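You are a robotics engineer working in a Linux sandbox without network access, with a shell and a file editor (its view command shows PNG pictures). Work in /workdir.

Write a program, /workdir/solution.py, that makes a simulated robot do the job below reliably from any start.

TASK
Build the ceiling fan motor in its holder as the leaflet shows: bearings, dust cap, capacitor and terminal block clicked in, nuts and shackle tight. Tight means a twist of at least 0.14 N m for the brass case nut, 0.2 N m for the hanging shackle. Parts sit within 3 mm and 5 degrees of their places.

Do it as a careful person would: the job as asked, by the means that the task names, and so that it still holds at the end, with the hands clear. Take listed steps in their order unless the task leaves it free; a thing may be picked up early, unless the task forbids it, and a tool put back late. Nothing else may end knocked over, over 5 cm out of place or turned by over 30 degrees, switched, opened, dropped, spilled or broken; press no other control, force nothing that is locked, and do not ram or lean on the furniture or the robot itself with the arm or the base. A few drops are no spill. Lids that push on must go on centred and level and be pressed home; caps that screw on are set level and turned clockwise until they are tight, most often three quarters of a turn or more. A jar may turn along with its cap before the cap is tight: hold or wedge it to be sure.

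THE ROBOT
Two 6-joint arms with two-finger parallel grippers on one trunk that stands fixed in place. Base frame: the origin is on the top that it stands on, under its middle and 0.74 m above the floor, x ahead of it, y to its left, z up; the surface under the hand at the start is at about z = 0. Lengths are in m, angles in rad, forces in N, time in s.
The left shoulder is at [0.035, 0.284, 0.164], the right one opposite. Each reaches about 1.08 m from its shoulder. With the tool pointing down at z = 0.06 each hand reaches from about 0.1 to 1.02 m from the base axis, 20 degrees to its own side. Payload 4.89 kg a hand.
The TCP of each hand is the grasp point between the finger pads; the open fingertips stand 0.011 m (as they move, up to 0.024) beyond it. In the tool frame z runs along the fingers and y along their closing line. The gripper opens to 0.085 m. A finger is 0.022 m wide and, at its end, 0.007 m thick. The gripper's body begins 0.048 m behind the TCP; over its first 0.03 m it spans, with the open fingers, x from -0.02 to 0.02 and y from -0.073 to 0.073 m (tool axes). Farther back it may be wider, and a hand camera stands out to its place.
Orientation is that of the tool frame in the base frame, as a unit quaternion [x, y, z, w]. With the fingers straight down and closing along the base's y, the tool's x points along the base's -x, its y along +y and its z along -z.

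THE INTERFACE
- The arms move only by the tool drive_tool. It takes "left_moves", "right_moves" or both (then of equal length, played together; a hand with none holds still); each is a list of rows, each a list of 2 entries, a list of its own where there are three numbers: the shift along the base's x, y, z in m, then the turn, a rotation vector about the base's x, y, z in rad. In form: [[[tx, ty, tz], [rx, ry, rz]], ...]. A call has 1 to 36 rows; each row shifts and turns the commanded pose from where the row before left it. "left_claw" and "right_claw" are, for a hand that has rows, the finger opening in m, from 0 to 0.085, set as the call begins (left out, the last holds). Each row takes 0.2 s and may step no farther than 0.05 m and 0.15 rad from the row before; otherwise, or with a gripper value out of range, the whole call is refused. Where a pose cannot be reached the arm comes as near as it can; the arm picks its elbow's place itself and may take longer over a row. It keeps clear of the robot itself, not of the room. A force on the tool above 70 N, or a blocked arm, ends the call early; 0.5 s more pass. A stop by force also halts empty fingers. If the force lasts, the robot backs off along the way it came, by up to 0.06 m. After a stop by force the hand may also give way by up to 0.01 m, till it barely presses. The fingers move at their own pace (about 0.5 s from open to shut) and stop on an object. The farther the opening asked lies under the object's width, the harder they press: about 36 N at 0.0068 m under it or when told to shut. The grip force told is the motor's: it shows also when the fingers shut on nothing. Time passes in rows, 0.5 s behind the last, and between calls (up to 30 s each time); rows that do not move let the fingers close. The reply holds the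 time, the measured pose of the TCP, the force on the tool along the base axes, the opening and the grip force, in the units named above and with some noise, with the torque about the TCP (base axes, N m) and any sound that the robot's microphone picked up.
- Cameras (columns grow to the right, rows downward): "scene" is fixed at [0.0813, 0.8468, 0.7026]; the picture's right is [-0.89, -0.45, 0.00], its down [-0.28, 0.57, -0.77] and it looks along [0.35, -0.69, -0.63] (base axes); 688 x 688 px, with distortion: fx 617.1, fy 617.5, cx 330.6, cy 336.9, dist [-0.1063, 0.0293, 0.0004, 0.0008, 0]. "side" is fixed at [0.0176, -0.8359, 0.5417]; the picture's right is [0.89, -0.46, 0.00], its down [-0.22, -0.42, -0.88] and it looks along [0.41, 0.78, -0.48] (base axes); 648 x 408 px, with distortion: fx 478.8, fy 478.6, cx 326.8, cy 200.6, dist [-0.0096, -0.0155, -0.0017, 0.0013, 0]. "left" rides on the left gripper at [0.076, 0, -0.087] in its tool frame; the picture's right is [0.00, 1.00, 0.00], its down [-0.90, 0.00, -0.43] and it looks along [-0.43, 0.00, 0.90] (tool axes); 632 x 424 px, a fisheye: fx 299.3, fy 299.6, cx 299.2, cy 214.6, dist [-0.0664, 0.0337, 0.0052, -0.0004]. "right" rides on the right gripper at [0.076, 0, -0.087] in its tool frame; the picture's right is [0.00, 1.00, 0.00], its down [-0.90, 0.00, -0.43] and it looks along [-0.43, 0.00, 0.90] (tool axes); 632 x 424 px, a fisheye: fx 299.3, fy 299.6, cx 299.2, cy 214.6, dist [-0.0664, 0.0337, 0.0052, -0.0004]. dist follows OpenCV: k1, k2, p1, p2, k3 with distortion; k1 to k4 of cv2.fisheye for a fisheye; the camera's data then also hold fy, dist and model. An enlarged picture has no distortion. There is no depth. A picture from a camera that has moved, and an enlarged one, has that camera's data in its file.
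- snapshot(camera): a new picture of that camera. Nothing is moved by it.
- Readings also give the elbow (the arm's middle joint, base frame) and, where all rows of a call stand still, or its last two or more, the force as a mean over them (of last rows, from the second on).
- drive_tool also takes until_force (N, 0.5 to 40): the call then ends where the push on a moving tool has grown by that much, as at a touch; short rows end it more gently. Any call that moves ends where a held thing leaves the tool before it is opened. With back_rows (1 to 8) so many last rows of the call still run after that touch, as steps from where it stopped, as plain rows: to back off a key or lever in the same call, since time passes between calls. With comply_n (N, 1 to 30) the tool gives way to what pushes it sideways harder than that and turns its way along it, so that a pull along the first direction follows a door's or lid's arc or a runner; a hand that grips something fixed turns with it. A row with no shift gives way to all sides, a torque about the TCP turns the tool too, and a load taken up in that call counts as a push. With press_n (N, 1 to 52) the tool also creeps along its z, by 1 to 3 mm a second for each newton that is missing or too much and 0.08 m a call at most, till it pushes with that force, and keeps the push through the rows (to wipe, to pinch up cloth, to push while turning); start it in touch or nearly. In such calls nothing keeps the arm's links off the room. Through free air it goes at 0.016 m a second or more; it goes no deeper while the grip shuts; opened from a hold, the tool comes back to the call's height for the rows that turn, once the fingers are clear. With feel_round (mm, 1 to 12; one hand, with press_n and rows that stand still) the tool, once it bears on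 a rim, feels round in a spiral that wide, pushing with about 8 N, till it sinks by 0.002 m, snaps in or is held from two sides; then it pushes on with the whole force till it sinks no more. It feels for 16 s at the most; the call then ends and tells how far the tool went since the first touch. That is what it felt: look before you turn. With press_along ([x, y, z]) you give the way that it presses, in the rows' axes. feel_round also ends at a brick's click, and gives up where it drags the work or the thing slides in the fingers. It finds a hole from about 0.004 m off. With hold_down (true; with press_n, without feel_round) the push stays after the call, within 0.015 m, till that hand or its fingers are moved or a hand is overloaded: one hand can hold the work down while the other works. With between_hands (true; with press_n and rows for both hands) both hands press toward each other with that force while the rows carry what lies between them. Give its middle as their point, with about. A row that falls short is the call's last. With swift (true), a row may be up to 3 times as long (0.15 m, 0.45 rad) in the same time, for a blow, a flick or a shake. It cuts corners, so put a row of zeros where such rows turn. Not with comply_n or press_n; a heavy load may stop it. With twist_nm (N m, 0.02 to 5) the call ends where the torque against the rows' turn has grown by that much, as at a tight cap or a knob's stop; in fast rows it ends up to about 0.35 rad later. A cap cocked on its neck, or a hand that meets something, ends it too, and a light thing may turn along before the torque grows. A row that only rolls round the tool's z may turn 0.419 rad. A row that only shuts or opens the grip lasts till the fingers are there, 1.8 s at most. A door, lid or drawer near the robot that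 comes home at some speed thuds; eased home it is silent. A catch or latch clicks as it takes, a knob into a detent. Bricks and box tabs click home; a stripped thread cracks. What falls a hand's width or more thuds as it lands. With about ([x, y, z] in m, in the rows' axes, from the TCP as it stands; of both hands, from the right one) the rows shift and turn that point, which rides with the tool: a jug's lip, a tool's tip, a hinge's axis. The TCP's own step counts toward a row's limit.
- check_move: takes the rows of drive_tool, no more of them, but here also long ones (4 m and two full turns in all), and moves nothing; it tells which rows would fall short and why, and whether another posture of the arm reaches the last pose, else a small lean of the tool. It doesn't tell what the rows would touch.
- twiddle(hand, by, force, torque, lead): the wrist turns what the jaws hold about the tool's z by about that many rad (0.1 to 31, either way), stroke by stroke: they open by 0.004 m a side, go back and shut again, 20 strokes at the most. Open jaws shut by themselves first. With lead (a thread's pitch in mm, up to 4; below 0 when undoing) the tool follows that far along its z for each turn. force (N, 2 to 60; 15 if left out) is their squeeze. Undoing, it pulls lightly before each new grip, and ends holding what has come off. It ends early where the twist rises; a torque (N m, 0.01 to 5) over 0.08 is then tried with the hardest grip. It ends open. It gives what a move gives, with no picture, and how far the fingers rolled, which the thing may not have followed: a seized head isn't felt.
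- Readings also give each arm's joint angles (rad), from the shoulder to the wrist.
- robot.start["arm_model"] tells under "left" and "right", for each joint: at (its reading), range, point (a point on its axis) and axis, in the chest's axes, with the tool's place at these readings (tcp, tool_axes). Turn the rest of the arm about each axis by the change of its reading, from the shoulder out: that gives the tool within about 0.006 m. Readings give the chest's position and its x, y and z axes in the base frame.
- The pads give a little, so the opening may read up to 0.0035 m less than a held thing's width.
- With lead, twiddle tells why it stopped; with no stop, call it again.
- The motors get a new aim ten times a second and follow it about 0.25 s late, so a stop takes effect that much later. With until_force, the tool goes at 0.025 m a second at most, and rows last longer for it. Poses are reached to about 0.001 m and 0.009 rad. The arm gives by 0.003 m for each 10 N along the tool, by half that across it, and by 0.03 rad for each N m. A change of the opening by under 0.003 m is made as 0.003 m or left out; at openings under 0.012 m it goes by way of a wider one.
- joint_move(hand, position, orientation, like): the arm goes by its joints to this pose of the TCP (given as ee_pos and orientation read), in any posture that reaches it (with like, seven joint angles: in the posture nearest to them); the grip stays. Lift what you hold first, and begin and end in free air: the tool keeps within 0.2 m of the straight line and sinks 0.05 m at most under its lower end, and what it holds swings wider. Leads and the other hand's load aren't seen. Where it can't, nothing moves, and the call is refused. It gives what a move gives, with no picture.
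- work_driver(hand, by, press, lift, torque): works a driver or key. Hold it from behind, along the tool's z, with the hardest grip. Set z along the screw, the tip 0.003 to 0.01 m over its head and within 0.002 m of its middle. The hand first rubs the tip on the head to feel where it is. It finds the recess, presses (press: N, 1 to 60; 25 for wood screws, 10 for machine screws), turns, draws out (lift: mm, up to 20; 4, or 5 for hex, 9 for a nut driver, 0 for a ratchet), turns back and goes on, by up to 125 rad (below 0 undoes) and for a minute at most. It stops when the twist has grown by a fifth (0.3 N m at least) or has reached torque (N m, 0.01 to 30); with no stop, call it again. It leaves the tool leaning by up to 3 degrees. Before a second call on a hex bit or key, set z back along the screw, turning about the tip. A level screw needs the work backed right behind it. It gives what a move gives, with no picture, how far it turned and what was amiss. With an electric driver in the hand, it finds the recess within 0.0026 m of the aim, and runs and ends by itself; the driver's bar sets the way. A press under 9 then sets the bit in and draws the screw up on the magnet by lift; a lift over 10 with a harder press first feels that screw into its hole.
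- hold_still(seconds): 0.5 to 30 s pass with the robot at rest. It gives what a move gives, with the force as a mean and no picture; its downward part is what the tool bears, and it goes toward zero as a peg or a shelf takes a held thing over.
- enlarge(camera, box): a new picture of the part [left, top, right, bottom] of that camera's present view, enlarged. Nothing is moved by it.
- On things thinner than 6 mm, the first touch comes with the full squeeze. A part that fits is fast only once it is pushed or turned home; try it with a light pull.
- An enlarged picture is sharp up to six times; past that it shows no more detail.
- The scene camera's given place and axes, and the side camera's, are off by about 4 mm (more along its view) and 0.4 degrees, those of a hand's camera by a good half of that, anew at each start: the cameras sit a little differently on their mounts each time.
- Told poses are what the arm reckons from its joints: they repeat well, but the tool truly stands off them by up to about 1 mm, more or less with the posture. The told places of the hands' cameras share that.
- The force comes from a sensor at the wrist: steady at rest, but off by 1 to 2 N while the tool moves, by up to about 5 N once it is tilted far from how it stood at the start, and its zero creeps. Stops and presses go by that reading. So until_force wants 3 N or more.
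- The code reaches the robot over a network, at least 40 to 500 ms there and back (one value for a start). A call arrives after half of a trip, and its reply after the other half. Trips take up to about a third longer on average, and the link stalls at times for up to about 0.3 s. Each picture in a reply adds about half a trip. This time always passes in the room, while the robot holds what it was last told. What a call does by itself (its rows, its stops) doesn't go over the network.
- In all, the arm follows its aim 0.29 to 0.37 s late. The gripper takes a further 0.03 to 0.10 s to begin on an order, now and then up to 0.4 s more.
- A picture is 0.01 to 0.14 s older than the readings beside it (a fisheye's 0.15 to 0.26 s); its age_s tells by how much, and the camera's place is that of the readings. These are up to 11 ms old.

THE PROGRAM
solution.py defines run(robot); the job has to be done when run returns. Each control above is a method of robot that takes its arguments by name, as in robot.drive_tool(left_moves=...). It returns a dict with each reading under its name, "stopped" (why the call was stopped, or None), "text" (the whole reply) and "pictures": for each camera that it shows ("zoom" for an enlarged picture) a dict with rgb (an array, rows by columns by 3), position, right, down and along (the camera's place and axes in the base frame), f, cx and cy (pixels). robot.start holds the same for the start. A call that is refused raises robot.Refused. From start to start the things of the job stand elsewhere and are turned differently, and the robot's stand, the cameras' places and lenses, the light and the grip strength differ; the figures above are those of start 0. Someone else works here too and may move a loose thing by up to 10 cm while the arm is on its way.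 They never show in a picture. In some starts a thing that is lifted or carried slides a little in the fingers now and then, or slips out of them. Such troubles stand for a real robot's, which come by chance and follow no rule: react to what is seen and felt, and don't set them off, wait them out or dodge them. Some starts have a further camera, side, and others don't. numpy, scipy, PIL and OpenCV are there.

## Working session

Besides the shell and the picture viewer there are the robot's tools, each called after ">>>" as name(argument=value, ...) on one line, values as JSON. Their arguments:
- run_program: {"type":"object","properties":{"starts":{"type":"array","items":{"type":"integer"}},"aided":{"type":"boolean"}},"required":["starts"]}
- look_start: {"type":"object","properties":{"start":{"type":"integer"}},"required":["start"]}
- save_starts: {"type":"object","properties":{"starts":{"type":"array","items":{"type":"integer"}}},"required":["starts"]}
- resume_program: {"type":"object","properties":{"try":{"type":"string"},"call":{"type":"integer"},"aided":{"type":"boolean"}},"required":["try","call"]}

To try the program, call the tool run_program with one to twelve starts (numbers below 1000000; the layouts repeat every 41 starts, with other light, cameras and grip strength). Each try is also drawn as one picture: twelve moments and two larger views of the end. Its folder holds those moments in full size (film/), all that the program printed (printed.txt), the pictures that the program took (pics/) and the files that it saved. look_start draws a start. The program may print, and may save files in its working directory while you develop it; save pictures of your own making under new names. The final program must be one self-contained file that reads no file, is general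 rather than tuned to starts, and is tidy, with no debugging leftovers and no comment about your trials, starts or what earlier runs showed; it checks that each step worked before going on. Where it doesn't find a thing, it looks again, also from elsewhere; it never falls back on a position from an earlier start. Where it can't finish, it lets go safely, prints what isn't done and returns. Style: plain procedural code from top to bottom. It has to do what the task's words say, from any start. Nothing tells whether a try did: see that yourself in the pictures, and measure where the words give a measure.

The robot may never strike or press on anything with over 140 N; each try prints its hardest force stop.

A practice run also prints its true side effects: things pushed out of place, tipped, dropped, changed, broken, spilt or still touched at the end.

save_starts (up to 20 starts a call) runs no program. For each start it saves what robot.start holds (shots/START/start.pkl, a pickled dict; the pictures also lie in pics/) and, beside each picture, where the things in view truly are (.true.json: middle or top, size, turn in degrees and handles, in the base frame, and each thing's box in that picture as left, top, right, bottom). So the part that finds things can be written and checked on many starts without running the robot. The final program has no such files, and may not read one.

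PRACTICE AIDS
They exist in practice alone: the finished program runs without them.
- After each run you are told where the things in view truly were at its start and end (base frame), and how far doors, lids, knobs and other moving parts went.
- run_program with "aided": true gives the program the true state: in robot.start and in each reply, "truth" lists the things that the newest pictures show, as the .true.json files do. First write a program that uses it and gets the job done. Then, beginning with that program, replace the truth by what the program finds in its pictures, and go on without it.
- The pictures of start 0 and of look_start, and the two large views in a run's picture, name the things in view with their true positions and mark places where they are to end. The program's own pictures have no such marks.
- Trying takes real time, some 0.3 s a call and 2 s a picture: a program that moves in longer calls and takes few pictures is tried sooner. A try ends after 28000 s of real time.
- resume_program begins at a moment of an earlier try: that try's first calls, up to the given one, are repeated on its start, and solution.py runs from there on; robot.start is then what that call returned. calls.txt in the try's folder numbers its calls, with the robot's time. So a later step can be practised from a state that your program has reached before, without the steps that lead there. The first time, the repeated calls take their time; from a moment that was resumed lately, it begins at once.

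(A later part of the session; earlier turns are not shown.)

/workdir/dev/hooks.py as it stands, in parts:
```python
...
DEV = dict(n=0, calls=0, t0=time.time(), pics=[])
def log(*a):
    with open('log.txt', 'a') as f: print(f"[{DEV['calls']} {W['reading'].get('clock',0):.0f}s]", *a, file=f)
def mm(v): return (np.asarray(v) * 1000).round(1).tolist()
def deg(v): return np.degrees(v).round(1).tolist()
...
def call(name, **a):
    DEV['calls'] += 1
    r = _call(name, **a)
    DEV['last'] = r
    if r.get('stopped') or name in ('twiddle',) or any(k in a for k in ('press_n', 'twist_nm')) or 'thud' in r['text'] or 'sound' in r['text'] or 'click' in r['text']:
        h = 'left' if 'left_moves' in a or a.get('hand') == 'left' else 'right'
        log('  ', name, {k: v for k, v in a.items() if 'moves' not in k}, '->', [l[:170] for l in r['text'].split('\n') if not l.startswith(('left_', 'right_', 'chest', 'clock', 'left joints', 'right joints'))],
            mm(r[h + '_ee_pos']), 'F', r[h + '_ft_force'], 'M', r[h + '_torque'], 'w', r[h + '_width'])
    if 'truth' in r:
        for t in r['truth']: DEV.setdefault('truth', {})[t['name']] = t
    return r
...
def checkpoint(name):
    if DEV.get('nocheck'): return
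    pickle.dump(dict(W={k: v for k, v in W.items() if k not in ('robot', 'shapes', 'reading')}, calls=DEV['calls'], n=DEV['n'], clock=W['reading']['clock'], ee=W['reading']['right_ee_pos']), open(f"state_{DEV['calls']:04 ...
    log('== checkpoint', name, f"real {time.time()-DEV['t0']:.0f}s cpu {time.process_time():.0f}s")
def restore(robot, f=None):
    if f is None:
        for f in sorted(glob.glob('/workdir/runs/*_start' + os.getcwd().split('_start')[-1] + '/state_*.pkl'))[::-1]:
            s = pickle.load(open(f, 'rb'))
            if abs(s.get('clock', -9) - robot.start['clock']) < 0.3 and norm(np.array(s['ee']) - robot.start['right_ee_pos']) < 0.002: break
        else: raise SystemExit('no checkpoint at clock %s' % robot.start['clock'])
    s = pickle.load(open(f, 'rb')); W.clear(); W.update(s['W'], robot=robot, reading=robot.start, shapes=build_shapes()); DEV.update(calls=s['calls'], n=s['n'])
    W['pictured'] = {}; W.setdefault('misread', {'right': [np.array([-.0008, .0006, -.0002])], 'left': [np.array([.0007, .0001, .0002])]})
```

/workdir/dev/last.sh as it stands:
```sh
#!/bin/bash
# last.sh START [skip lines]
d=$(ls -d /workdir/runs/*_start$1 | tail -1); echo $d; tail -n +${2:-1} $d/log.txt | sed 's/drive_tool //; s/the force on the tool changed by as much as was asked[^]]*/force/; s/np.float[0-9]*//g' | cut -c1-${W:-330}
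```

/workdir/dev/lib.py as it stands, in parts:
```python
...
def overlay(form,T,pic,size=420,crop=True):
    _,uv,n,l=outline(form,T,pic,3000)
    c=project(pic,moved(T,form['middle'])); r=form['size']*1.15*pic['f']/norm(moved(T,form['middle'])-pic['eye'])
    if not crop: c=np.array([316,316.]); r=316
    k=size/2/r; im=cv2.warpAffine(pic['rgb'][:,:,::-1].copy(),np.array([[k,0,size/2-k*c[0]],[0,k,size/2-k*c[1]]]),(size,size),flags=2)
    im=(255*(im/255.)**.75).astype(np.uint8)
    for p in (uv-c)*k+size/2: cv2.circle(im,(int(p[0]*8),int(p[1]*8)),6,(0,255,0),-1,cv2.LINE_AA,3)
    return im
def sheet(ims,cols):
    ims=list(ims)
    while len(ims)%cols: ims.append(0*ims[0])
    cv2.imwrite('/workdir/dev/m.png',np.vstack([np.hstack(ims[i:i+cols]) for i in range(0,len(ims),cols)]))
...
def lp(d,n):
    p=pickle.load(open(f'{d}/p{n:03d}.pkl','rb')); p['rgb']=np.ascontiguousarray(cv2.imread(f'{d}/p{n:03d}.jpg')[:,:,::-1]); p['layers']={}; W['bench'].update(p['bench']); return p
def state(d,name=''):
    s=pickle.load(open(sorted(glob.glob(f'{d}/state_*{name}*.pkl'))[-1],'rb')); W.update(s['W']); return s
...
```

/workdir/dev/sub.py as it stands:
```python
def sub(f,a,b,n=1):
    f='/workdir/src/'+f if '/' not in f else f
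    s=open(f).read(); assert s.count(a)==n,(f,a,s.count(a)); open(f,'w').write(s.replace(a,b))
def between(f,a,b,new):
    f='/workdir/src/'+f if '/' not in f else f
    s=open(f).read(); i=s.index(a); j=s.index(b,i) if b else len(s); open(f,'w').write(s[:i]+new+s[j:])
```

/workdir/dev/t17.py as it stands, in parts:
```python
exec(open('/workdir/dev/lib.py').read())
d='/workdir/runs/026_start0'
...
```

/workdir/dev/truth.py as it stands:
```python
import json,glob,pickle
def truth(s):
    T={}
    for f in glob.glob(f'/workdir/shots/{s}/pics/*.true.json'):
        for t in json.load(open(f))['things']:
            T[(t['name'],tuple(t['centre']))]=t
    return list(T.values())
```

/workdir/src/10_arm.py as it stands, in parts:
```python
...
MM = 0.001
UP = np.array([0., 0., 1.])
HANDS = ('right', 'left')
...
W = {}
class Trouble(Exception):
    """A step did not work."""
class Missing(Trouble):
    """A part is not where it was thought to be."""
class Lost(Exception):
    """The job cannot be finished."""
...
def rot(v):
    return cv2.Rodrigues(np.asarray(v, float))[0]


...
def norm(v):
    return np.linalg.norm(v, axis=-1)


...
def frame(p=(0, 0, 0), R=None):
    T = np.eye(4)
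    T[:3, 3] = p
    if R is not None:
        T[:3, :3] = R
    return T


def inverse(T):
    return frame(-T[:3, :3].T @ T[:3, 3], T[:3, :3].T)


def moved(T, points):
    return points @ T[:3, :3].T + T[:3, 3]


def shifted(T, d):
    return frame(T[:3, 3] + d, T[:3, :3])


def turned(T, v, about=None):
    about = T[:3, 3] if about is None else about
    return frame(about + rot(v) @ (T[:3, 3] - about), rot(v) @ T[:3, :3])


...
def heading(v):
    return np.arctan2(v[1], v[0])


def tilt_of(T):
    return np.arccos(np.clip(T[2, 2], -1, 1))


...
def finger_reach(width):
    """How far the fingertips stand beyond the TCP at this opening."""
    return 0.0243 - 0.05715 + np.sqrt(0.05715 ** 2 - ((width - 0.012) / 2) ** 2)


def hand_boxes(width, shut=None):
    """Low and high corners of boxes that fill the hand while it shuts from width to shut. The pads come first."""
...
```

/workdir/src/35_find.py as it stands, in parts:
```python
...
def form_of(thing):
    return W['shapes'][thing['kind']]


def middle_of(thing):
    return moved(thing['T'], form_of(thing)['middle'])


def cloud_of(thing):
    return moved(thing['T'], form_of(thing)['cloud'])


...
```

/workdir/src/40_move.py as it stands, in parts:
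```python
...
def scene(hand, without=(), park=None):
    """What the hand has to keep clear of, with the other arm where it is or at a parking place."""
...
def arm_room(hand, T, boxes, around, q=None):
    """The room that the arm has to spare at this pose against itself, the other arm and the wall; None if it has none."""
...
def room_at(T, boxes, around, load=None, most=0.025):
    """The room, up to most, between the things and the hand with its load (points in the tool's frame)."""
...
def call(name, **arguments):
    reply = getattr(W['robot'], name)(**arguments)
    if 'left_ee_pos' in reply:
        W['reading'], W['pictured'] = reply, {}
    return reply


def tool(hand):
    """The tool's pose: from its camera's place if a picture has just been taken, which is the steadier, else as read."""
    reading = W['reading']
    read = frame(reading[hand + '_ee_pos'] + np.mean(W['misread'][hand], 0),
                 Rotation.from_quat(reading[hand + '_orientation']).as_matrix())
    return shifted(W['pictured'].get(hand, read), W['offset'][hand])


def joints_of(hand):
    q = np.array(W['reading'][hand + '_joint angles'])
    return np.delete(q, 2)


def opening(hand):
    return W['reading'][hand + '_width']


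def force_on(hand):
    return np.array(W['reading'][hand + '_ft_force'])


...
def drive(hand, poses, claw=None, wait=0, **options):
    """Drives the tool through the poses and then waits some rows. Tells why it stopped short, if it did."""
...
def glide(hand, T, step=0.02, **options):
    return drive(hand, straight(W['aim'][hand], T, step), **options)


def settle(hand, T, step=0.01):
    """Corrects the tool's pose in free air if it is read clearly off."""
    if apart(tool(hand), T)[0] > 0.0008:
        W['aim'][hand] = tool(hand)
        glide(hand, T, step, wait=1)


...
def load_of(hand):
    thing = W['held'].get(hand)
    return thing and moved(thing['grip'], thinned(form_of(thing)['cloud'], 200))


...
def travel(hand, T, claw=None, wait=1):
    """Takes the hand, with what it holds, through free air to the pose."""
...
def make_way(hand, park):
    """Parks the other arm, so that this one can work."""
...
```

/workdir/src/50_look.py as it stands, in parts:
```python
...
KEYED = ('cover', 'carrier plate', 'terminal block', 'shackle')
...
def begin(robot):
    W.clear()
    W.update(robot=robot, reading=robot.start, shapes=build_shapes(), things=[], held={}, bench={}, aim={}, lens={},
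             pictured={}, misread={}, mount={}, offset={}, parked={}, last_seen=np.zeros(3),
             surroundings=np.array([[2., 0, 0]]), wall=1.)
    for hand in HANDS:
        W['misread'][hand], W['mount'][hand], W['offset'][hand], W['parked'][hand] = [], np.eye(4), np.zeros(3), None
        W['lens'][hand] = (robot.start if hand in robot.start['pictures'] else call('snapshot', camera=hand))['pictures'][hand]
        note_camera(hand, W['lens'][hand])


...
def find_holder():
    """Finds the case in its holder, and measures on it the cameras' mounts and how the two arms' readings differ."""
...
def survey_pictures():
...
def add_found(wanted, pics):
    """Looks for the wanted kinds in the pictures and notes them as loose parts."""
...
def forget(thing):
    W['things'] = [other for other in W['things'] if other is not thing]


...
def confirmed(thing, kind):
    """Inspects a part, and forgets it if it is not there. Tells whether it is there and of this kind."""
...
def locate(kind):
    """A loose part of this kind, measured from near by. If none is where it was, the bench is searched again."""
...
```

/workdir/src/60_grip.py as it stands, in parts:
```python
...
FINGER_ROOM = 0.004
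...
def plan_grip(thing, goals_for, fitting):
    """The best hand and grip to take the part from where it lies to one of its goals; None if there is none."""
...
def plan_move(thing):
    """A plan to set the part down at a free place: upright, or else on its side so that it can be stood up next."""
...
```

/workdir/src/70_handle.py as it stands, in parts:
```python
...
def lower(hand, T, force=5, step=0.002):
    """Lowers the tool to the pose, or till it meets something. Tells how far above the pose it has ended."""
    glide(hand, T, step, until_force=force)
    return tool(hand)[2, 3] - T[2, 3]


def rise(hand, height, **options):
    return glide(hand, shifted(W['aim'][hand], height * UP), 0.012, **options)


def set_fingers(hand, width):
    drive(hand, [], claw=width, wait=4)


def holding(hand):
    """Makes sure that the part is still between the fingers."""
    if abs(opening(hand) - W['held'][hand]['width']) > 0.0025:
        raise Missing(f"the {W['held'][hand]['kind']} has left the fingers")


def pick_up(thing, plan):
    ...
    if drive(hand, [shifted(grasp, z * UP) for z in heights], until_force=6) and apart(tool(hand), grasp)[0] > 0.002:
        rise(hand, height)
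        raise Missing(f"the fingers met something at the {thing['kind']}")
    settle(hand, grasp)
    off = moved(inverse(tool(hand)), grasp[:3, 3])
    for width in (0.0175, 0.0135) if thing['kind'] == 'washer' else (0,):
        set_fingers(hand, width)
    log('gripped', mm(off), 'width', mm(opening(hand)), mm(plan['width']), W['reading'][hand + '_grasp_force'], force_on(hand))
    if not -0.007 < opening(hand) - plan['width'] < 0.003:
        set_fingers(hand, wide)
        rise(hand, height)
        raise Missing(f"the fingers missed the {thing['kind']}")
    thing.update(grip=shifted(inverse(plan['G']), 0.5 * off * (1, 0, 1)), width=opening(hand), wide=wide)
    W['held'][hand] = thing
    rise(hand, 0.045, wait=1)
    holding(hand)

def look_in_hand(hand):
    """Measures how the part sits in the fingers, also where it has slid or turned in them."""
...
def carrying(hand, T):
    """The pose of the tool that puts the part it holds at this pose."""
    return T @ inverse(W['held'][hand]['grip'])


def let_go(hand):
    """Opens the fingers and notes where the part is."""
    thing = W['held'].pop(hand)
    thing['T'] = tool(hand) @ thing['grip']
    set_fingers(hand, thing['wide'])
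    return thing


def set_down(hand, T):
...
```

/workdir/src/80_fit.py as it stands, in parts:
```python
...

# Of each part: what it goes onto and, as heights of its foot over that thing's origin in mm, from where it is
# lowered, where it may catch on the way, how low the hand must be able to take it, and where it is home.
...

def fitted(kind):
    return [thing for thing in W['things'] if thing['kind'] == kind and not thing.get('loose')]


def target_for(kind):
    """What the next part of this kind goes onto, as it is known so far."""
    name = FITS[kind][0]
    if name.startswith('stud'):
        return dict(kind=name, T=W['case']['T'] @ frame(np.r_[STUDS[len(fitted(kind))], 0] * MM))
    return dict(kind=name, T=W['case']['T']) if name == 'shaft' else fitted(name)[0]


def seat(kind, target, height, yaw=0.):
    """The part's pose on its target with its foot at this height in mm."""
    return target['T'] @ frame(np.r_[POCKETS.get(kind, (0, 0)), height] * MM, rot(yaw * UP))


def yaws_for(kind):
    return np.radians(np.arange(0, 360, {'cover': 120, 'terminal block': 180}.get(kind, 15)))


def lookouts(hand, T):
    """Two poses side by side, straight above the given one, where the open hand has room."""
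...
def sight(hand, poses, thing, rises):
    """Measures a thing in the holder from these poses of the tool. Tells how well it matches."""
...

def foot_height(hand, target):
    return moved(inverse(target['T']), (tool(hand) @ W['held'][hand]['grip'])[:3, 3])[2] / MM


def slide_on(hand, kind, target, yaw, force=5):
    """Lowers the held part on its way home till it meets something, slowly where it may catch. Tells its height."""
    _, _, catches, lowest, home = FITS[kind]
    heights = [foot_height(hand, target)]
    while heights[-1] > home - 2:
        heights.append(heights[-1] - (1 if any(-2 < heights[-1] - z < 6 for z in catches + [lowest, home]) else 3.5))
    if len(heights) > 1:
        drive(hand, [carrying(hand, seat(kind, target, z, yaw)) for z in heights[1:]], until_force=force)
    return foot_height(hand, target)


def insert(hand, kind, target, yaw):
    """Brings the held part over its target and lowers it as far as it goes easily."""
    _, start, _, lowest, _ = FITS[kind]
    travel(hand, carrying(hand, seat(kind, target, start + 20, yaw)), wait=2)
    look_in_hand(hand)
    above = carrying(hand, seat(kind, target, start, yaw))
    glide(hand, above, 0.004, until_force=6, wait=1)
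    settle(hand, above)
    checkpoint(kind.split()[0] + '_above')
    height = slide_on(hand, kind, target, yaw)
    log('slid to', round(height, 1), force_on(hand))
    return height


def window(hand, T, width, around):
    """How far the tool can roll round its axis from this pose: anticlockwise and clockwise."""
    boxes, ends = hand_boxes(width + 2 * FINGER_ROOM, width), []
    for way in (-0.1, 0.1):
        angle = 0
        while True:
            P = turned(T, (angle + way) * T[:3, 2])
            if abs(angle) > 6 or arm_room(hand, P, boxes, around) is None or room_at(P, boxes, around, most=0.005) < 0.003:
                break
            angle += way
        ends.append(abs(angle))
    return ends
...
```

```bash
cd /workdir
grep -h "heard" runs/01[3-8]_start0/log.txt | head -5 | cut -c1-250
python3 - <<'EOF'
import sys; sys.path.insert(0,'/workdir/dev')
from sub import *
between('80_fit.py',"def foot_height(",None,'''def foot_height(hand, target):
    return moved(inverse(target['T']), (tool(hand) @ W['held'][hand]['grip'])[:3, 3])[2] / MM


def slide_on(hand, kind, target, yaw):
    """Lowers the held part on its way home till it is held up, slowly where it may catch. Tells its height."""
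    _, _, catches, _, lowest, home = FITS[kind]
    for force in (5, 7, 7):
        heights = [foot_height(hand, target)]
        while heights[-1] > home - 2:
            heights.append(heights[-1] - (1 if any(-2 < heights[-1] - z < 6 for z in catches + [lowest, home]) else 3.5))
        drive(hand, [carrying(hand, seat(kind, target, z, yaw)) for z in heights[1:]], wait=1, until_force=force)
        height = foot_height(hand, target)
        log('slid to', round(height, 1), force_on(hand))
        if height < lowest + 1.5 or height > heights[0] - 1:
            break
    return height


def insert(hand, kind, target, yaw):
    """Brings the held part over its target and lowers it till it is safe to let go."""
    _, start, _, safe, _, _ = FITS[kind]
    travel(hand, carrying(hand, seat(kind, target, start + 20, yaw)), wait=2)
    look_in_hand(hand)
    above = carrying(hand, seat(kind, target, start, yaw))
    glide(hand, above, 0.004, until_force=6, wait=1)
    settle(hand, above)
    for _ in range(3):
        height = slide_on(hand, kind, target, yaw)
        holding(hand)
        if height < safe:
            return
        before = tool(hand)
        drive(hand, [], wait=4, press_n=8, feel_round=3, press_along=[0, 0, -1])
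        log('felt', mm(tool(hand)[:3, 3] - before[:3, 3]))
        if foot_height(hand, target) > height - 1.5:
            break
        target = dict(target, T=shifted(target['T'], (tool(hand) - before)[:3, 3] * (1, 1, 0)))
    if foot_height(hand, target) > safe:
        raise Trouble(f'the {kind} does not go in')


def press_home(hand, thing, target, yaw, force):
    """Presses on the part's top with both fingertips. Tells how far above its home it then is, in mm."""
    kind = thing['kind']
    width, top = np.array(CLICKS[kind]) * MM
    centre, boxes = moved(seat(kind, target, FITS[kind][5], yaw), top * UP), hand_boxes(width)
    around, poses = scene(hand, [thing]), []
    for lean in (0, 0.15, -0.15, 0.3, -0.3):
        R = W['aim'][hand][:3, :3] @ rot([0, lean, 0])
        tip = np.array([-0.011 * np.sign(R[2, 0]) * (abs(R[2, 0]) > 0.08), 0, finger_reach(width)])
        poses.append(frame(centre - R @ tip, R))
    T = max(poses, key=lambda T: room_at(T, boxes, around, most=0.003) - (arm_room(hand, T, boxes, around) is None))
    rise(hand, max(0.002, T[2, 3] + 0.012 - W['aim'][hand][2, 3]))
    glide(hand, shifted(T, 0.012 * UP), 0.005, until_force=6)
    set_fingers(hand, width)
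    log('press touch', mm(lower(hand, shifted(T, -0.004 * UP), 4, 0.001) - 0.004))
    drive(hand, [], wait=10, press_n=force, press_along=[0, 0, -1])
    log('pressed', mm(tool(hand)[:3, 3] - T[:3, 3]))
    glide(hand, shifted(T, 0.004 * UP), 0.003, wait=1)
    height = lower(hand, shifted(T, -0.004 * UP), 4, 0.001) - 0.004
    glide(hand, shifted(T, 0.012 * UP), 0.004)
    log('height after press', mm(height), W['heard'])
    return height / MM


def click_in(hand, thing, target, yaw):
    """Presses the part till it is heard to snap in, or sits as low as it does when it has."""
    for force in (32, 45):
        height = press_home(hand, thing, target, yaw, force)
        if W['heard'] and height < 2.5:
            return
    if height > 1:
        raise Trouble(f"the {thing['kind']} does not click in")


def window(hand, T, width, around):
    """How far the tool can roll round its axis from this pose: anticlockwise and clockwise."""
    boxes, ends = hand_boxes(width + 2 * FINGER_ROOM, width), []
    for way in (-0.1, 0.1):
        angle = 0
        while True:
            P = turned(T, (angle + way) * T[:3, 2])
            if abs(angle) > 6 or arm_room(hand, P, boxes, around) is None or room_at(P, boxes, around, most=0.005) < 0.002:
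                break
            angle += way
        ends.append(abs(angle))
    return ends


def roll(hand, T, start, end, step, claw, **options):
    """Sets the fingers at pose T rolled clockwise by start, then rolls on to end. Tells whether it was stopped."""
    angles = np.r_[start, start, np.linspace(start, end, int(abs(end - start) / step) + 2)]
    return drive(hand, [turned(T, angle * T[:3, 2]) for angle in angles], claw, **options)


def screw_on(hand, thing, target):
    """Turns the held part down its thread stroke by stroke, and at last in small steps till its twist shows it tight."""
    kind, width, wide = thing['kind'], thing['width'], thing['wide']
    tight, tips = THREADS[kind]
    grasp, zero = W['aim'][hand], W['reading'][hand + '_torque'][2]
    T = frame(np.r_[grasp[:2, 3], tips * MM + finger_reach(width)], grasp[:3, :3])
    back, ahead = window(hand, T, width, scene(hand))
    stroke = np.pi if kind in KEYED else back + ahead
    if back + ahead < max(stroke, 0.6):
        raise Trouble(f'no room to turn the {kind}')
    log('window', back, ahead)
    angle, rolled, twists, zeros = 0., 0., [0.], [zero]
    while rolled < 70 and twists[-1] < 1.5 * tight and sum(twist > 0.08 for twist in twists) < 10:
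        seated, before = max(twists[-3:]) > 0.08, joints_of(hand)[5]
        end = min(ahead, angle + (0.25 if seated else stroke))
        stopped = roll(hand, grasp, angle, end, 0.08 if seated else 0.3, 0., wait=2, twist_nm=0.3 if seated else 0.14)
        gone = joints_of(hand)[5] - before
        angle, rolled = angle + gone, rolled + max(gone, 0.1)
        twists.append(0.1 if stopped else W['reading'][hand + '_torque'][2] - np.mean(zeros))
        log('rolled', round(rolled, 2), 'twist', round(twists[-1], 3), mm(opening(hand)), force_on(hand))
        if abs(opening(hand) - width) > 0.004:
            W['held'].pop(hand, None)
            raise Missing(f'the {kind} has left the fingers')
        if angle > ahead - 0.1:
            W['held'].pop(hand, None)
            if grasp is not T:
                set_fingers(hand, wide)
                grasp = T
                glide(hand, turned(T, angle * T[:3, 2]), 0.002)
            if kind in KEYED:
                drive(hand, [], claw=0.05, wait=2)
            roll(hand, T, angle, angle - stroke, 0.4, 0.05 if kind in KEYED else wide)
            angle -= stroke
            zeros.append(W['reading'][hand + '_torque'][2])
    W['held'].pop(hand, None)
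    set_fingers(hand, wide)
    if max(twists) < tight:
        print(f'The {kind} took a twist of only {max(twists):.2f} N m.')


def seen_home(hand, thing, target, yaw):
    """Backs away from the part just fitted and looks whether it sits where it belongs."""
    kind = thing['kind']
    home = thing['T'] = seat(kind, target, FITS[kind][5], yaw)
    poses = lookouts(hand, W['aim'][hand])
    glide(hand, poses[1], 0.012)
    score = sight(hand, poses, thing, np.arange(-2, 9))
    off = (middle_of(thing) - moved(home, form_of(thing)['middle'])) / MM
    good = score > 0.35 and abs(off[2]) < 2.7 and norm(off[:2]) < 3 and tilt_of(thing['T']) < 0.07
    if good:
        thing['T'] = shifted(thing['T'], -off[2] * MM * UP)
    return good


def mount(hand, thing, target, yaw):
    """Fits the held part, makes it fast and checks it."""
    kind = thing['kind']
    W['heard'] = False
    insert(hand, kind, target, yaw)
    checkpoint(kind.split()[0] + '_in')
    if kind in THREADS:
        screw_on(hand, thing, target)
        yaw = heading((inverse(target['T']) @ tool(hand) @ thing['grip'])[:3, 0])
    else:
        let_go(hand)
    if kind in CLICKS:
        click_in(hand, thing, target, yaw)
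    if not seen_home(hand, thing, target, yaw):
        log('NOT HOME')
        if not DEV.get('lenient'):
            raise Trouble(f'the {kind} does not sit in its place')
    thing['loose'] = False
''')
between('80_fit.py',"# Of each part: what it goes onto","def fitted(",'''# Of each part: what it goes onto and, as heights of its foot over that thing's origin in mm, from where it is lowered,
# where it may catch on the way, below which it may be let go, how low the hand must be able to take it, and its home.
FITS = {'red bearing': ('case', 31, [27], 25, 23.5, 21),
        'rotor ring': ('case', 48, [44, 41], 38.5, 37.5, 34),
        'stator': ('case', 43, [39, 31], 27, 23, 22),
        'spacer': ('shaft', 181, [177, 94], 85, 60, 59.8),
        'cover': ('case', 181, [62, 51], 49, 44, 44),
        'washer': ('stud', 67, [64], 60, 56, 48.5),
        'nut': ('stud in washer', 67, [64], 60, 55, 50.5),
        'blue bearing': ('shaft', 181, [177, 94, 81], 85, 77, 74),
        'dust cap': ('shaft', 181, [167, 84, 81], 82, 77, 75),
        'carrier plate': ('shaft', 181, [177], 140, 94, 94),
        'terminal block': ('carrier plate', 12, [8], 7, 4, 3),
        'capacitor': ('carrier plate', 14, [10], 9, 4, 3),
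        'sleeve': ('shaft', 181, [177], 150, 122, 121.8),
        'canopy': ('shaft', 181, [139, 123, 97], 105, 95, 94.8),
        'shackle': ('shaft', 181, [177], 175, 168, 162.8)}
POCKETS = {'terminal block': (-24, 0), 'capacitor': (25, 0)}

# Parts that click in: the fingers' opening for pressing on them and the height of their top, in mm.
CLICKS = {'red bearing': (18, 10), 'blue bearing': (21, 11), 'dust cap': (26, 12), 'terminal block': (6, 17), 'capacitor': (10, 38)}

# Parts that screw on: the twist in N m that makes them tight, and how high in mm the fingertips are while turning them.
THREADS = {'nut': (0.14, 69.5), 'shackle': (0.2, 194)}


''')
sub('40_move.py',"""        W['reading'], W['pictured'] = reply, {}
""","""        W['reading'], W['pictured'] = reply, {}
        W['heard'] = W['heard'] or 'snap' in reply['text'] or 'click' in reply['text']
""")
sub('50_look.py',"last_seen=np.zeros(3),","last_seen=np.zeros(3), heard=False,")
sub('/workdir/dev/hooks.py',"    W['pictured'] = {};","    W['pictured'] = {}; W.setdefault('heard', False);")
sub('/workdir/dev/hooks.py',"or 'click' in r['text']:","or 'heard' in r['text']:")
sub('/workdir/dev/hooks.py',"if r.get('stopped') or name in ('twiddle',) or any(k in a for k in ('press_n', 'twist_nm'))","if r.get('stopped') and 'as much as was asked' not in r['stopped'] or name in ('twiddle',) or any(k in a for k in ('press_n',))")
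sub('70_handle.py',"""    if abs(opening(hand) - W['held'][hand]['width']) > 0.0025:
""","""    if abs(opening(hand) - W['held'][hand]['width']) > 0.0025 or W['reading'][hand + '_grasp_force'] < 5:
""")
sub('70_handle.py',"    if not -0.007 < opening(hand) - plan['width'] < 0.003:","    if not -0.007 < opening(hand) - plan['width'] < 0.003 or W['reading'][hand + '_grasp_force'] < 5:")
EOF
cat > src/90_job.py <<'EOF'


# ---------------------------------------------------------------- the job

PARTS = ['red bearing', 'rotor ring', 'stator', 'spacer', 'cover', 'washer', 'washer', 'washer', 'nut', 'nut', 'nut',
         'blue bearing', 'dust cap', 'carrier plate', 'terminal block', 'capacitor', 'sleeve', 'canopy', 'shackle']


def plan_fit(thing, target):
    """A plan to take the part from where it lies straight onto its target; None if there is none."""
    kind = thing['kind']
    goals = [seat(kind, target, FITS[kind][4], yaw) for yaw in yaws_for(kind)]

    def goals_for(hand, grip, around):
        if kind in THREADS:
            return [(3 / (0.1 + sum(window(hand, goal @ grip['G'], grip['width'], around))), goal) for goal in goals[::2]]
        return [(0, goal) for goal in goals]

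    return plan_grip(thing, goals_for, True)


def neighbours(thing, gap):
    """The loose parts within this gap of the thing, the nearest first."""
    tree = cKDTree(cloud_of(thing))
    gaps = [(tree.query(cloud_of(other))[0].min(), other) for other in W['things'] if other.get('loose') and other is not thing]
    return [other for distance, other in sorted(gaps, key=lambda item: item[0]) if distance < gap]


def burdens(thing):
    """The loose parts that lie or lean on the thing."""
    tree, top = cKDTree(cloud_of(thing)[:, :2]), middle_of(thing)[2]
    return [other for other in neighbours(thing, 0.006) if cloud_of(other)[:, 2].min() > top - 0.004
            and tree.query(middle_of(other)[:2])[0] < 0.012
            or 0.2 < abs(other['T'][2, 2]) < 0.98 and cloud_of(other)[:, 2].max() > cloud_of(thing)[:, 2].max()]


def move_away(thing):
    """Sets a part down where it is free. Tells whether there was a way to."""
    plan = plan_move(thing)
    if plan:
        log('move', thing['kind'], [plan[k] for k in ('hand', 'park', 'lean')], round(plan['cost'], 2), mm(plan['goal'][:3, 3]))
        pick_up(thing, plan)
        set_down(plan['hand'], plan['goal'])
    return plan is not None


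def fit_part(kind):
    """Fits the next part of this kind, after clearing it and standing it up if need be."""
    for _ in range(6):
        thing, target = locate(kind), target_for(kind)
        thing['chosen'] = 2
        log('located', kind, DEV['n'] - 1, round(thing['score'], 2), mm(middle_of(thing)), deg(tilt_of(thing['T'])))
        if any(confirmed(other, other['kind']) and any(other is burden for burden in burdens(thing)) and move_away(other)
               for other in neighbours(thing, 0.006)):
            continue
        plan = plan_fit(thing, target)
        if plan:
            break
        if not move_away(thing) and not any(other['kind'] != 'washer' and confirmed(other, other['kind']) and move_away(other)
                                            for other in neighbours(thing, 0.05)):
            thing['chosen'] = -2
            raise Trouble(f'the fingers have no room at the {kind}')
    else:
        raise Trouble(f'the {kind} cannot be stood up')
    hand, yaw = plan['hand'], heading((inverse(target['T']) @ plan['goal'])[:3, 0])
    log('plan', [plan[k] for k in ('hand', 'park', 'lean')], round(plan['cost'], 2), deg(yaw))
    make_way(hand, plan['park'])
    if sight(hand, lookouts(hand, seat(kind, target, FITS[kind][1], yaw) @ plan['G']), target, (-1, 0, 1)) < 0.25:
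        raise Trouble(f'the place for the {kind} cannot be made out')
    pick_up(thing, plan)
    mount(hand, thing, target, yaw)


def back_off(hand):
    """Lifts the hand, with what it holds, straight up till it is clear of things."""
    boxes, around = hand_boxes(opening(hand)), scene(hand)
    W['aim'][hand], load = tool(hand), load_of(hand)
    for height in np.arange(0, 0.2, 0.01):
        T = shifted(W['aim'][hand], height * UP)
        if room_at(T, boxes, around, load) > 0.015 or arm_room(hand, T, boxes, around) is None:
            break
    if height:
        glide(hand, T, 0.004, until_force=25)


def recover():
    """After a step that went wrong: frees the hands, and puts back what they still hold."""
    for hand in HANDS:
        thing = W['held'].get(hand)
        try:
            if thing:
                holding(hand)
            back_off(hand)
            if thing:
                set_down(hand, thing['T'])
        except Missing:
            W['last_seen'] = tool(hand)[:3, 3]
            W['held'].pop(hand)
            forget(thing)
            back_off(hand)


def assemble():
    for index, kind in enumerate(PARTS):
        for _ in range(6):
            if len(fitted(kind)) > PARTS[:index].count(kind):
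                break
            try:
                fit_part(kind)
                checkpoint(kind.split()[0])
            except Trouble as trouble:
                log('TROUBLE', trouble)
                recover()
                checkpoint('recovered')
        if len(fitted(kind)) <= PARTS[:index].count(kind):
            raise Lost(f'the {kind} could not be fitted')


def run(robot):
    begin(robot)
    find_holder()
    add_found(PARTS, survey_pictures())
    checkpoint('survey')
    assemble()
    for hand in HANDS:
        make_way(hand, 0)
EOF
cat > dev/e9.py <<'EOF'
def run(robot):
    try:
        restore(robot, '/workdir/runs/018_start0/state_0195_cover.pkl'); W['case']['T'][:3, 3] = (0.3662, 0.0302, 0)
        fitted('cover')[0]['T'][2, 3] = 0.044; fitted('stator')[0]['T'][2, 3] = 0.022
        DEV['lenient'] = True
        for kind in PARTS[11:]:
            fit_part(kind); checkpoint(kind.split()[0])
    except Exception:
        log(traceback.format_exc())
EOF
./build.sh dev/e9.py
```

```text
[76 209s]    drive_tool {'press_n': 32, 'press_along': [0, 0, -1]} -> ['heard: snap'] [365.7, 29.1, 56.9] F [-3.6, -4.9, 30.5] M [-0.21, 0.02, 0.03] w 0.0156
2021 solution.py
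```

>>> resume_program(try="018_start0", call=195)

```text
start 0: the program ran to its end; ended at 971 s after 195 calls; force stops 0; side effects: none; picture: runs/031_start0/film.png
truly, at the start (base frame, m): bright rotor ring middle [0.621, 0.421, 0.01], turned 5.0 degrees; rewound stator middle [0.441, -0.148, 0.082], turned -69.0 degrees; brass spacer middle [0.227, -0.244, 0.007], turned -83.0 degrees; small copper-brown cover middle [0.44, 0.23, 0.019], turned -90.0 degrees; case washer middle [0.438, -0.259, 0.021], turned -90.0 degrees; case washer middle [0.438, -0.305, 0.021], turned -90.0 degrees; case washer middle [0.438, -0.351, 0.021], turned -90.0 degrees; blue carrier plate middle [0.204, 0.397, 0.014], turned -13.0 degrees; black rubber sleeve middle [0.301, -0.342, 0.014], turned -51.0 degrees; copper-brown canopy middle [0.176, 0.147, 0.034], turned 104.0 degrees; red-sealed bearing middle [0.184, -0.294, 0.005], turned 33.0 degrees; brass case nut middle [0.214, 0.016, 0.01], turned 49.0 degrees; brass case nut middle [0.238, -0.057, 0.01], turned 30.0 degrees; brass case nut middle [0.23, -0.382, 0.01], turned 114.0 degrees; blue-sealed bearing middle [0.261, -0.148, 0.006], turned -2.0 degrees; steel dust cap middle [0.548, -0.386, 0.006], turned 168.0 degrees
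truly, at the end (base frame, m): rewound stator middle [0.367, 0.03, 0.099], turned 17.0 degrees; brass spacer middle [0.367, 0.03, 0.067], turned -172.0 degrees; small copper-brown cover middle [0.367, 0.03, 0.063], turned -90.0 degrees; case washer middle [0.438, -0.259, 0.021], turned -90.0 degrees; case washer middle [0.438, -0.305, 0.021], turned -90.0 degrees; case washer middle [0.438, -0.351, 0.021], turned -90.0 degrees; blue carrier plate middle [0.367, 0.03, 0.108], turned 13.0 degrees; black rubber sleeve middle [0.301, -0.342, 0.014], turned -51.0 degrees; copper-brown canopy middle [0.176, 0.147, 0.034], turned 104.0 degrees; brass case nut middle [0.214, 0.016, 0.01], turned 49.0 degrees; brass case nut middle [0.238, -0.057, 0.01], turned 30.0 degrees; brass case nut middle [0.23, -0.382, 0.01], turned 114.0 degrees; blue-sealed bearing middle [0.367, 0.03, 0.08], turned 97.0 degrees; steel dust cap middle [0.367, 0.029, 0.083], turned 138.0 degrees; white can capacitor middle [0.392, 0.035, 0.118], turned 40.0 degrees; terminal block middle [0.344, 0.024, 0.106], turned 13.0 degrees
```

```bash
cd /workdir && W=280 dev/last.sh 0
```

```text
/workdir/runs/031_start0
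[200 518s] located blue bearing 49 0.92 [261.2, -147.8, 5.5] 0.0
[204 524s] plan ['right', 0, 40] 2.05 90.0
[208 534s] sight shaft p053 0.75 [1.1, 0.7, -0.1] [0.0, 0.1, -0.0]
[210 540s] hover blue bearing p055 0.95 0.95 search [0.5, -1.0, 0.0] fit [0.6, -0.7, -0.0] [0.0, 0.0, -0.1]
[212 546s] gripped [0.1, -0.2, -0.2] width 34.7 35.0 35.5 [-0.1 -0.4  1.7]
[215 553s] in hand p056 0.86 0.88 3 [-0.0, 0.3, -0.0] [-0.0, 0.0, -0.0]
[215 553s]   slid p056 0.86 0.88 3 [0.0, 0.3, -0.0] [-0.1, 1.2, -0.1]
[218 568s] slid to 75.5 [-1.5  0.1  1.8]
[218 568s] == checkpoint blue_in real 75s cpu 5s
[223 579s] press touch 0.7
[224 582s]    {'press_n': 32, 'press_along': [0, 0, -1]} -> ['heard: snap'] [377.2, 35.8, 108.8] F [-2.8, -1.0, 32.2] M [-0.16, 0.07, 0.16] w 0.0207
[224 582s] pressed [1.0, 0.2, -1.0]
[227 587s] height after press -0.2 True
[232 592s] sight blue bearing p057 0.9 [0.4, 0.2, 0.6] [-0.1, 0.0, 0.0]
[232 592s] == checkpoint blue real 111s cpu 6s
[236 602s] located dust cap 59 0.83 [547.9, -385.5, 6.0] 0.0
[236 602s] plan ['right', 0, 40] 1.38 -30.0
[240 609s] sight shaft p061 0.4 [0.3, 0.8, -0.9] [-0.1, 0.0, -0.0]
[242 616s] hover dust cap p063 0.85 0.85 search [-1.0, 0.5, 0.0] fit [-0.6, 0.6, -0.4] [0.0, 0.0, -0.1]
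[244 622s] gripped [0.3, 0.1, -0.0] width 49.1 50.0 35.8 [-0.7  1.9  0.3]
[247 629s] in hand p064 0.78 0.78 2 [-0.1, 0.2, -0.1] [-0.0, -0.0, 0.0]
[247 629s]   slid p064 0.78 0.79 2 [-0.1, 0.2, 0.1] [-0.0, 4.0, -0.1]
[250 644s] slid to 77.1 [-0.7  1.4  1.1]
[250 644s] == checkpoint dust_in real 182s cpu 7s
[251 645s]    {'right_claw': 0.058} -> ['heard: snap'] [366.7, 35.1, 101.7] F [-0.9, 1.4, 0.3] M [-0.14, -0.06, 0.08] w 0.0585
[255 654s] press touch 1.6
[256 658s]    {'press_n': 32, 'press_along': [0, 0, -1]} -> [] [366.3, 41.1, 111.4] F [-4.2, -3.8, 35.3] M [-0.53, 0.06, 0.11] w 0.0273
[256 658s] pressed [0.0, 0.3, 0.6]
[259 662s] height after press 1.9 True
[264 668s] sight dust cap p065 0.82 [0.2, -0.1, 1.4] [-0.4, 0.2, -0.2]
[264 668s] == checkpoint dust real 224s cpu 7s
[269 681s] located carrier plate 67 0.82 [203.0, 398.4, 13.9] 0.0
[269 681s] plan ['left', 0, 50] 1.2 15.0
[273 689s] sight shaft p069 0.5 [0.0, 0.8, 0.1] [0.1, 0.1, -0.1]
[275 694s] hover carrier plate p071 0.76 0.77 search [0.5, 0.0, 0.0] fit [0.6, 0.3, -0.0] [-0.1, -0.0, -0.2]
[277 700s] gripped [-0.0, -0.6, -0.1] width 18.3 18.8 35.5 [-1.  -0.1  1.3]
[280 706s] in hand p072 0.73 0.7 1 [0.0, -0.3, 0.1] [-0.1, -0.3, 0.1]
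[280 706s]   slid p072 0.73 0.73 1 [-1.6, -0.3, 2.7] [-0.3, 0.4, -0.2]
[283 719s] slid to 94.1 [-0.1  0.3  2.6]
[283 719s] == checkpoint carrier_in real 293s cpu 8s
[289 726s] sight carrier plate p073 0.77 [-0.4, -0.2, -0.4] [-0.3, -0.2, -0.3]
[289 726s] == checkpoint carrier real 304s cpu 9s
[294 739s] located terminal block 75 0.7 [531.6, -237.3, 8.6] 0.0
[294 739s] move terminal block ['right', 0, 0] 1.04 [590.0, -275.0, 0.0]
[296 744s] hover terminal block p077 0.72 0.72 search [0.0, 0.0, 0.0] fit [0.1, 0.2, 0.0] [0.0, -0.1, 0.0]
[298 750s] gripped [0.4, 0.4, 0.2] width 16.0 15.4 35.9 [-0.6  0.3  0.3]
[301 755s] in hand p078 0.46 0.55 1 [-0.5, 0.2, -0.3] [-0.0, 0.0, 0.0]
[301 755s]   slid p078 0.46 0.57 1 [-0.6, 0.3, -0.1] [-0.1, 0.3, 0.2]
[303 761s] set down 0.3
[309 773s] located terminal block 79 0.69 [590.3, -275.0, 8.6] 0.0
[309 773s] plan ['right', 0, -20] 2.0 0.0
[313 783s] sight carrier plate p081 0.78 [0.5, -0.5, -0.2] [-0.1, 0.3, -0.0]
[316 794s] hover terminal block p083 0.61 0.58 search [-0.5, 0.0, 0.0] fit [-0.4, 0.3, -0.1] [0.1, 0.1, 0.0]
[318 799s] gripped [-0.3, -0.1, 0.1] width 30.0 30.0 35.4 [ 0.2 -0.1  1.1]
[322 811s] in hand p084 0.5 0.55 1 [-0.4, 0.0, -0.2] [0.0, -0.0, 0.0]
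[322 811s]   slid p084 0.5 0.55 1 [-0.4, 0.0, -0.2] [0.1, -0.2, 0.1]
[324 817s] slid to 3.9 [0.1 0.5 1.4]
[324 817s] == checkpoint terminal_in real 417s cpu 12s
[329 829s] press touch -0.3
[330 832s]    {'press_n': 32, 'press_along': [0, 0, -1]} -> ['heard: snap'] [336.1, 22.3, 138.1] F [-4.2, -2.4, 30.9] M [-0.16, 0.07, -0.13] w 0.0055
[330 832s] pressed [-1.2, 0.2, -2.5]
[333 838s] height after press -1.5 True
[338 843s] sight terminal block p085 0.73 [-0.0, -0.7, -0.4] [0.3, -0.5, 0.3]
[338 843s] == checkpoint terminal real 457s cpu 13s
[343 856s] located capacitor 87 0.81 [235.7, 272.5, 12.5] 90.0
[343 856s] move capacitor ['left', 0, -100] 3.86 [374.0, 280.0, 12.6]
[345 864s] hover capacitor p089 0.74 0.66 search [-0.5, -0.5, 0.0] fit [-0.4, -0.4, -0.0] [0.1, 0.1, 0.3]
[347 870s] gripped [-0.2, -0.2, -0.5] width 25.0 25.2 36.3 [-0.4 -0.3  0.3]
[350 879s] in hand p090 0.57 0.59 1 [-0.2, 0.0, -0.1] [0.0, -0.0, 0.2]
[350 879s]   slid p090 0.57 0.6 1 [-0.3, -0.1, 0.2] [0.1, 0.0, 0.6]
[352 885s] set down 0.5
[358 894s] located capacitor 91 0.79 [395.0, 283.1, 12.6] 90.0
[358 894s] plan ['left', 0, -40] 1.81 -120.0
[362 903s] sight carrier plate p093 0.57 [0.3, 0.0, -0.5] [-0.3, -0.4, 0.7]
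[364 912s] hover capacitor p095 0.77 0.78 search [-1.5, 0.0, 0.0] fit [-1.0, -0.0, 0.2] [-0.0, 0.2, 0.0]
[366 918s] gripped [-0.2, 0.1, 0.3] width 25.0 25.2 36.3 [0.6 1.1 2.2]
[370 930s] in hand p096 0.54 0.56 1 [0.0, -0.3, 0.0] [0.1, 0.0, -0.0]
[370 930s]   slid p096 0.54 0.58 1 [-0.3, -0.6, 0.6] [-0.6, 0.4, 0.6]
[372 936s] slid to 7.9 [0.2 1.9 2.1]
[373 938s] slid to 7.8 [0.6 1.6 1.9]
[373 938s] == checkpoint capacitor_in real 563s cpu 16s
[378 948s] press touch 5.3
[379 951s]    {'press_n': 32, 'press_along': [0, 0, -1]} -> [] [401.4, 46.1, 161.6] F [1.5, 5.3, 33.0] M [-0.27, 0.33, 0.09] w 0.0105
[379 951s] pressed [2.9, 1.3, 4.1]
[382 956s] height after press 5.0 False
[386 963s] press touch 5.2
[387 966s]    {'press_n': 45, 'press_along': [0, 0, -1]} -> [] [402.2, 46.4, 161.3] F [-2.1, 5.8, 46.3] M [-0.2, 0.45, 0.03] w 0.0105
[387 966s] pressed [3.7, 1.6, 3.8]
[390 971s] height after press 4.9 False
[390 971s] Traceback (most recent call last):
  File "solution.py", line 2019, in run
    fit_part(kind); checkpoint(kind.split()[0])
    ~~~~~~~~^^^^^^
  File "solution.py", line 1919, in fit_part
    mount(hand, thing, target, yaw)
    ~~~~~^^^^^^^^^^^^^^^^^^^^^^^^^^
  File "solution.py", line 1843, in mount
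    click_in(hand, thing, target, yaw)
    ~~~~~~~~^^^^^^^^^^^^^^^^^^^^^^^^^^
  File "solution.py", line 1754, in click_in
    raise Trouble(f"the {thing['kind']} does not click in")
<run_path>.Trouble: the capacitor does not click in
```

```bash
cd /workdir && ls runs/031_start0 runs/031_start0/film | head -150 | tr '\n' ' '; cat > dev/t16.py <<'EOF'
exec(open('/workdir/dev/lib.py').read())
d='/workdir/runs/031_start0'
s=state(d,'capacitor_in')
cap=W['held']['left']; form=SH['capacitor']
pic=lp(d,96)
ims=[overlay(form,pic['tool']@cap['grip'],pic,500,False)]
ims.append(overlay(form,cap['T'],lp(d,95),500,False))
ims.append(overlay(form,cap['T'],lp(d,91),500,False))
ims.append(overlay(form,cap['T'],lp(d,92),500,False))
pl=fitted('carrier plate')[0]
ims.append(overlay(SH['carrier plate'],pl['T'],lp(d,93),500,False))
ims.append(overlay(SH['carrier plate'],pl['T'],lp(d,94),500,False))
sheet(ims,3)
EOF
python3 dev/t16.py
```

```text
runs/031_start0: calls.txt film film.png log.txt p049.jpg p049.pkl p050.jpg p050.pkl p051.jpg p051.pkl p052.jpg p052.pkl p053.jpg p053.pkl p054.jpg p054.pkl p055.jpg p055.pkl p056.jpg p056.pkl p057.jpg p057.pkl p058.jpg p058.pkl p059.jpg p059.pkl p060.jpg p060.pkl p061.jpg p061.pkl p062.jpg p062.pkl p063.jpg p063.pkl p064.jpg p064.pkl p065.jpg p065.pkl p066.jpg p066.pkl p067.jpg p067.pkl p068.jpg p068.pkl p069.jpg p069.pkl p070.jpg p070.pkl p071.jpg p071.pkl p072.jpg p072.pkl p073.jpg p073.pkl p074.jpg p074.pkl p075.jpg p075.pkl p076.jpg p076.pkl p077.jpg p077.pkl p078.jpg p078.pkl p079.jpg p079.pkl p080.jpg p080.pkl p081.jpg p081.pkl p082.jpg p082.pkl p083.jpg p083.pkl p084.jpg p084.pkl p085.jpg p085.pkl p086.jpg p086.pkl p087.jpg p087.pkl p088.jpg p088.pkl p089.jpg p089.pkl p090.jpg p090.pkl p091.jpg p091.pkl p092.jpg p092.pkl p093.jpg p093.pkl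 p094.jpg p094.pkl p095.jpg p095.pkl p096.jpg p096.pkl pics printed.txt solution.py state_0218_blue_in.pkl state_0232_blue.pkl state_0250_dust_in.pkl state_0264_dust.pkl state_0283_carrier_in.pkl state_0289_carrier.pkl state_0324_terminal_in.pkl state_0338_terminal.pkl state_0373_capacitor_in.pkl track.txt  runs/031_start0/film: 00_505s.png 01_531s.png 02_565s.png 03_633s.png 04_666s.png 05_702s.png 06_739s.png 07_781s.png 08_823s.png 09_916s.png 10_966s.png 11_971s.png 
```

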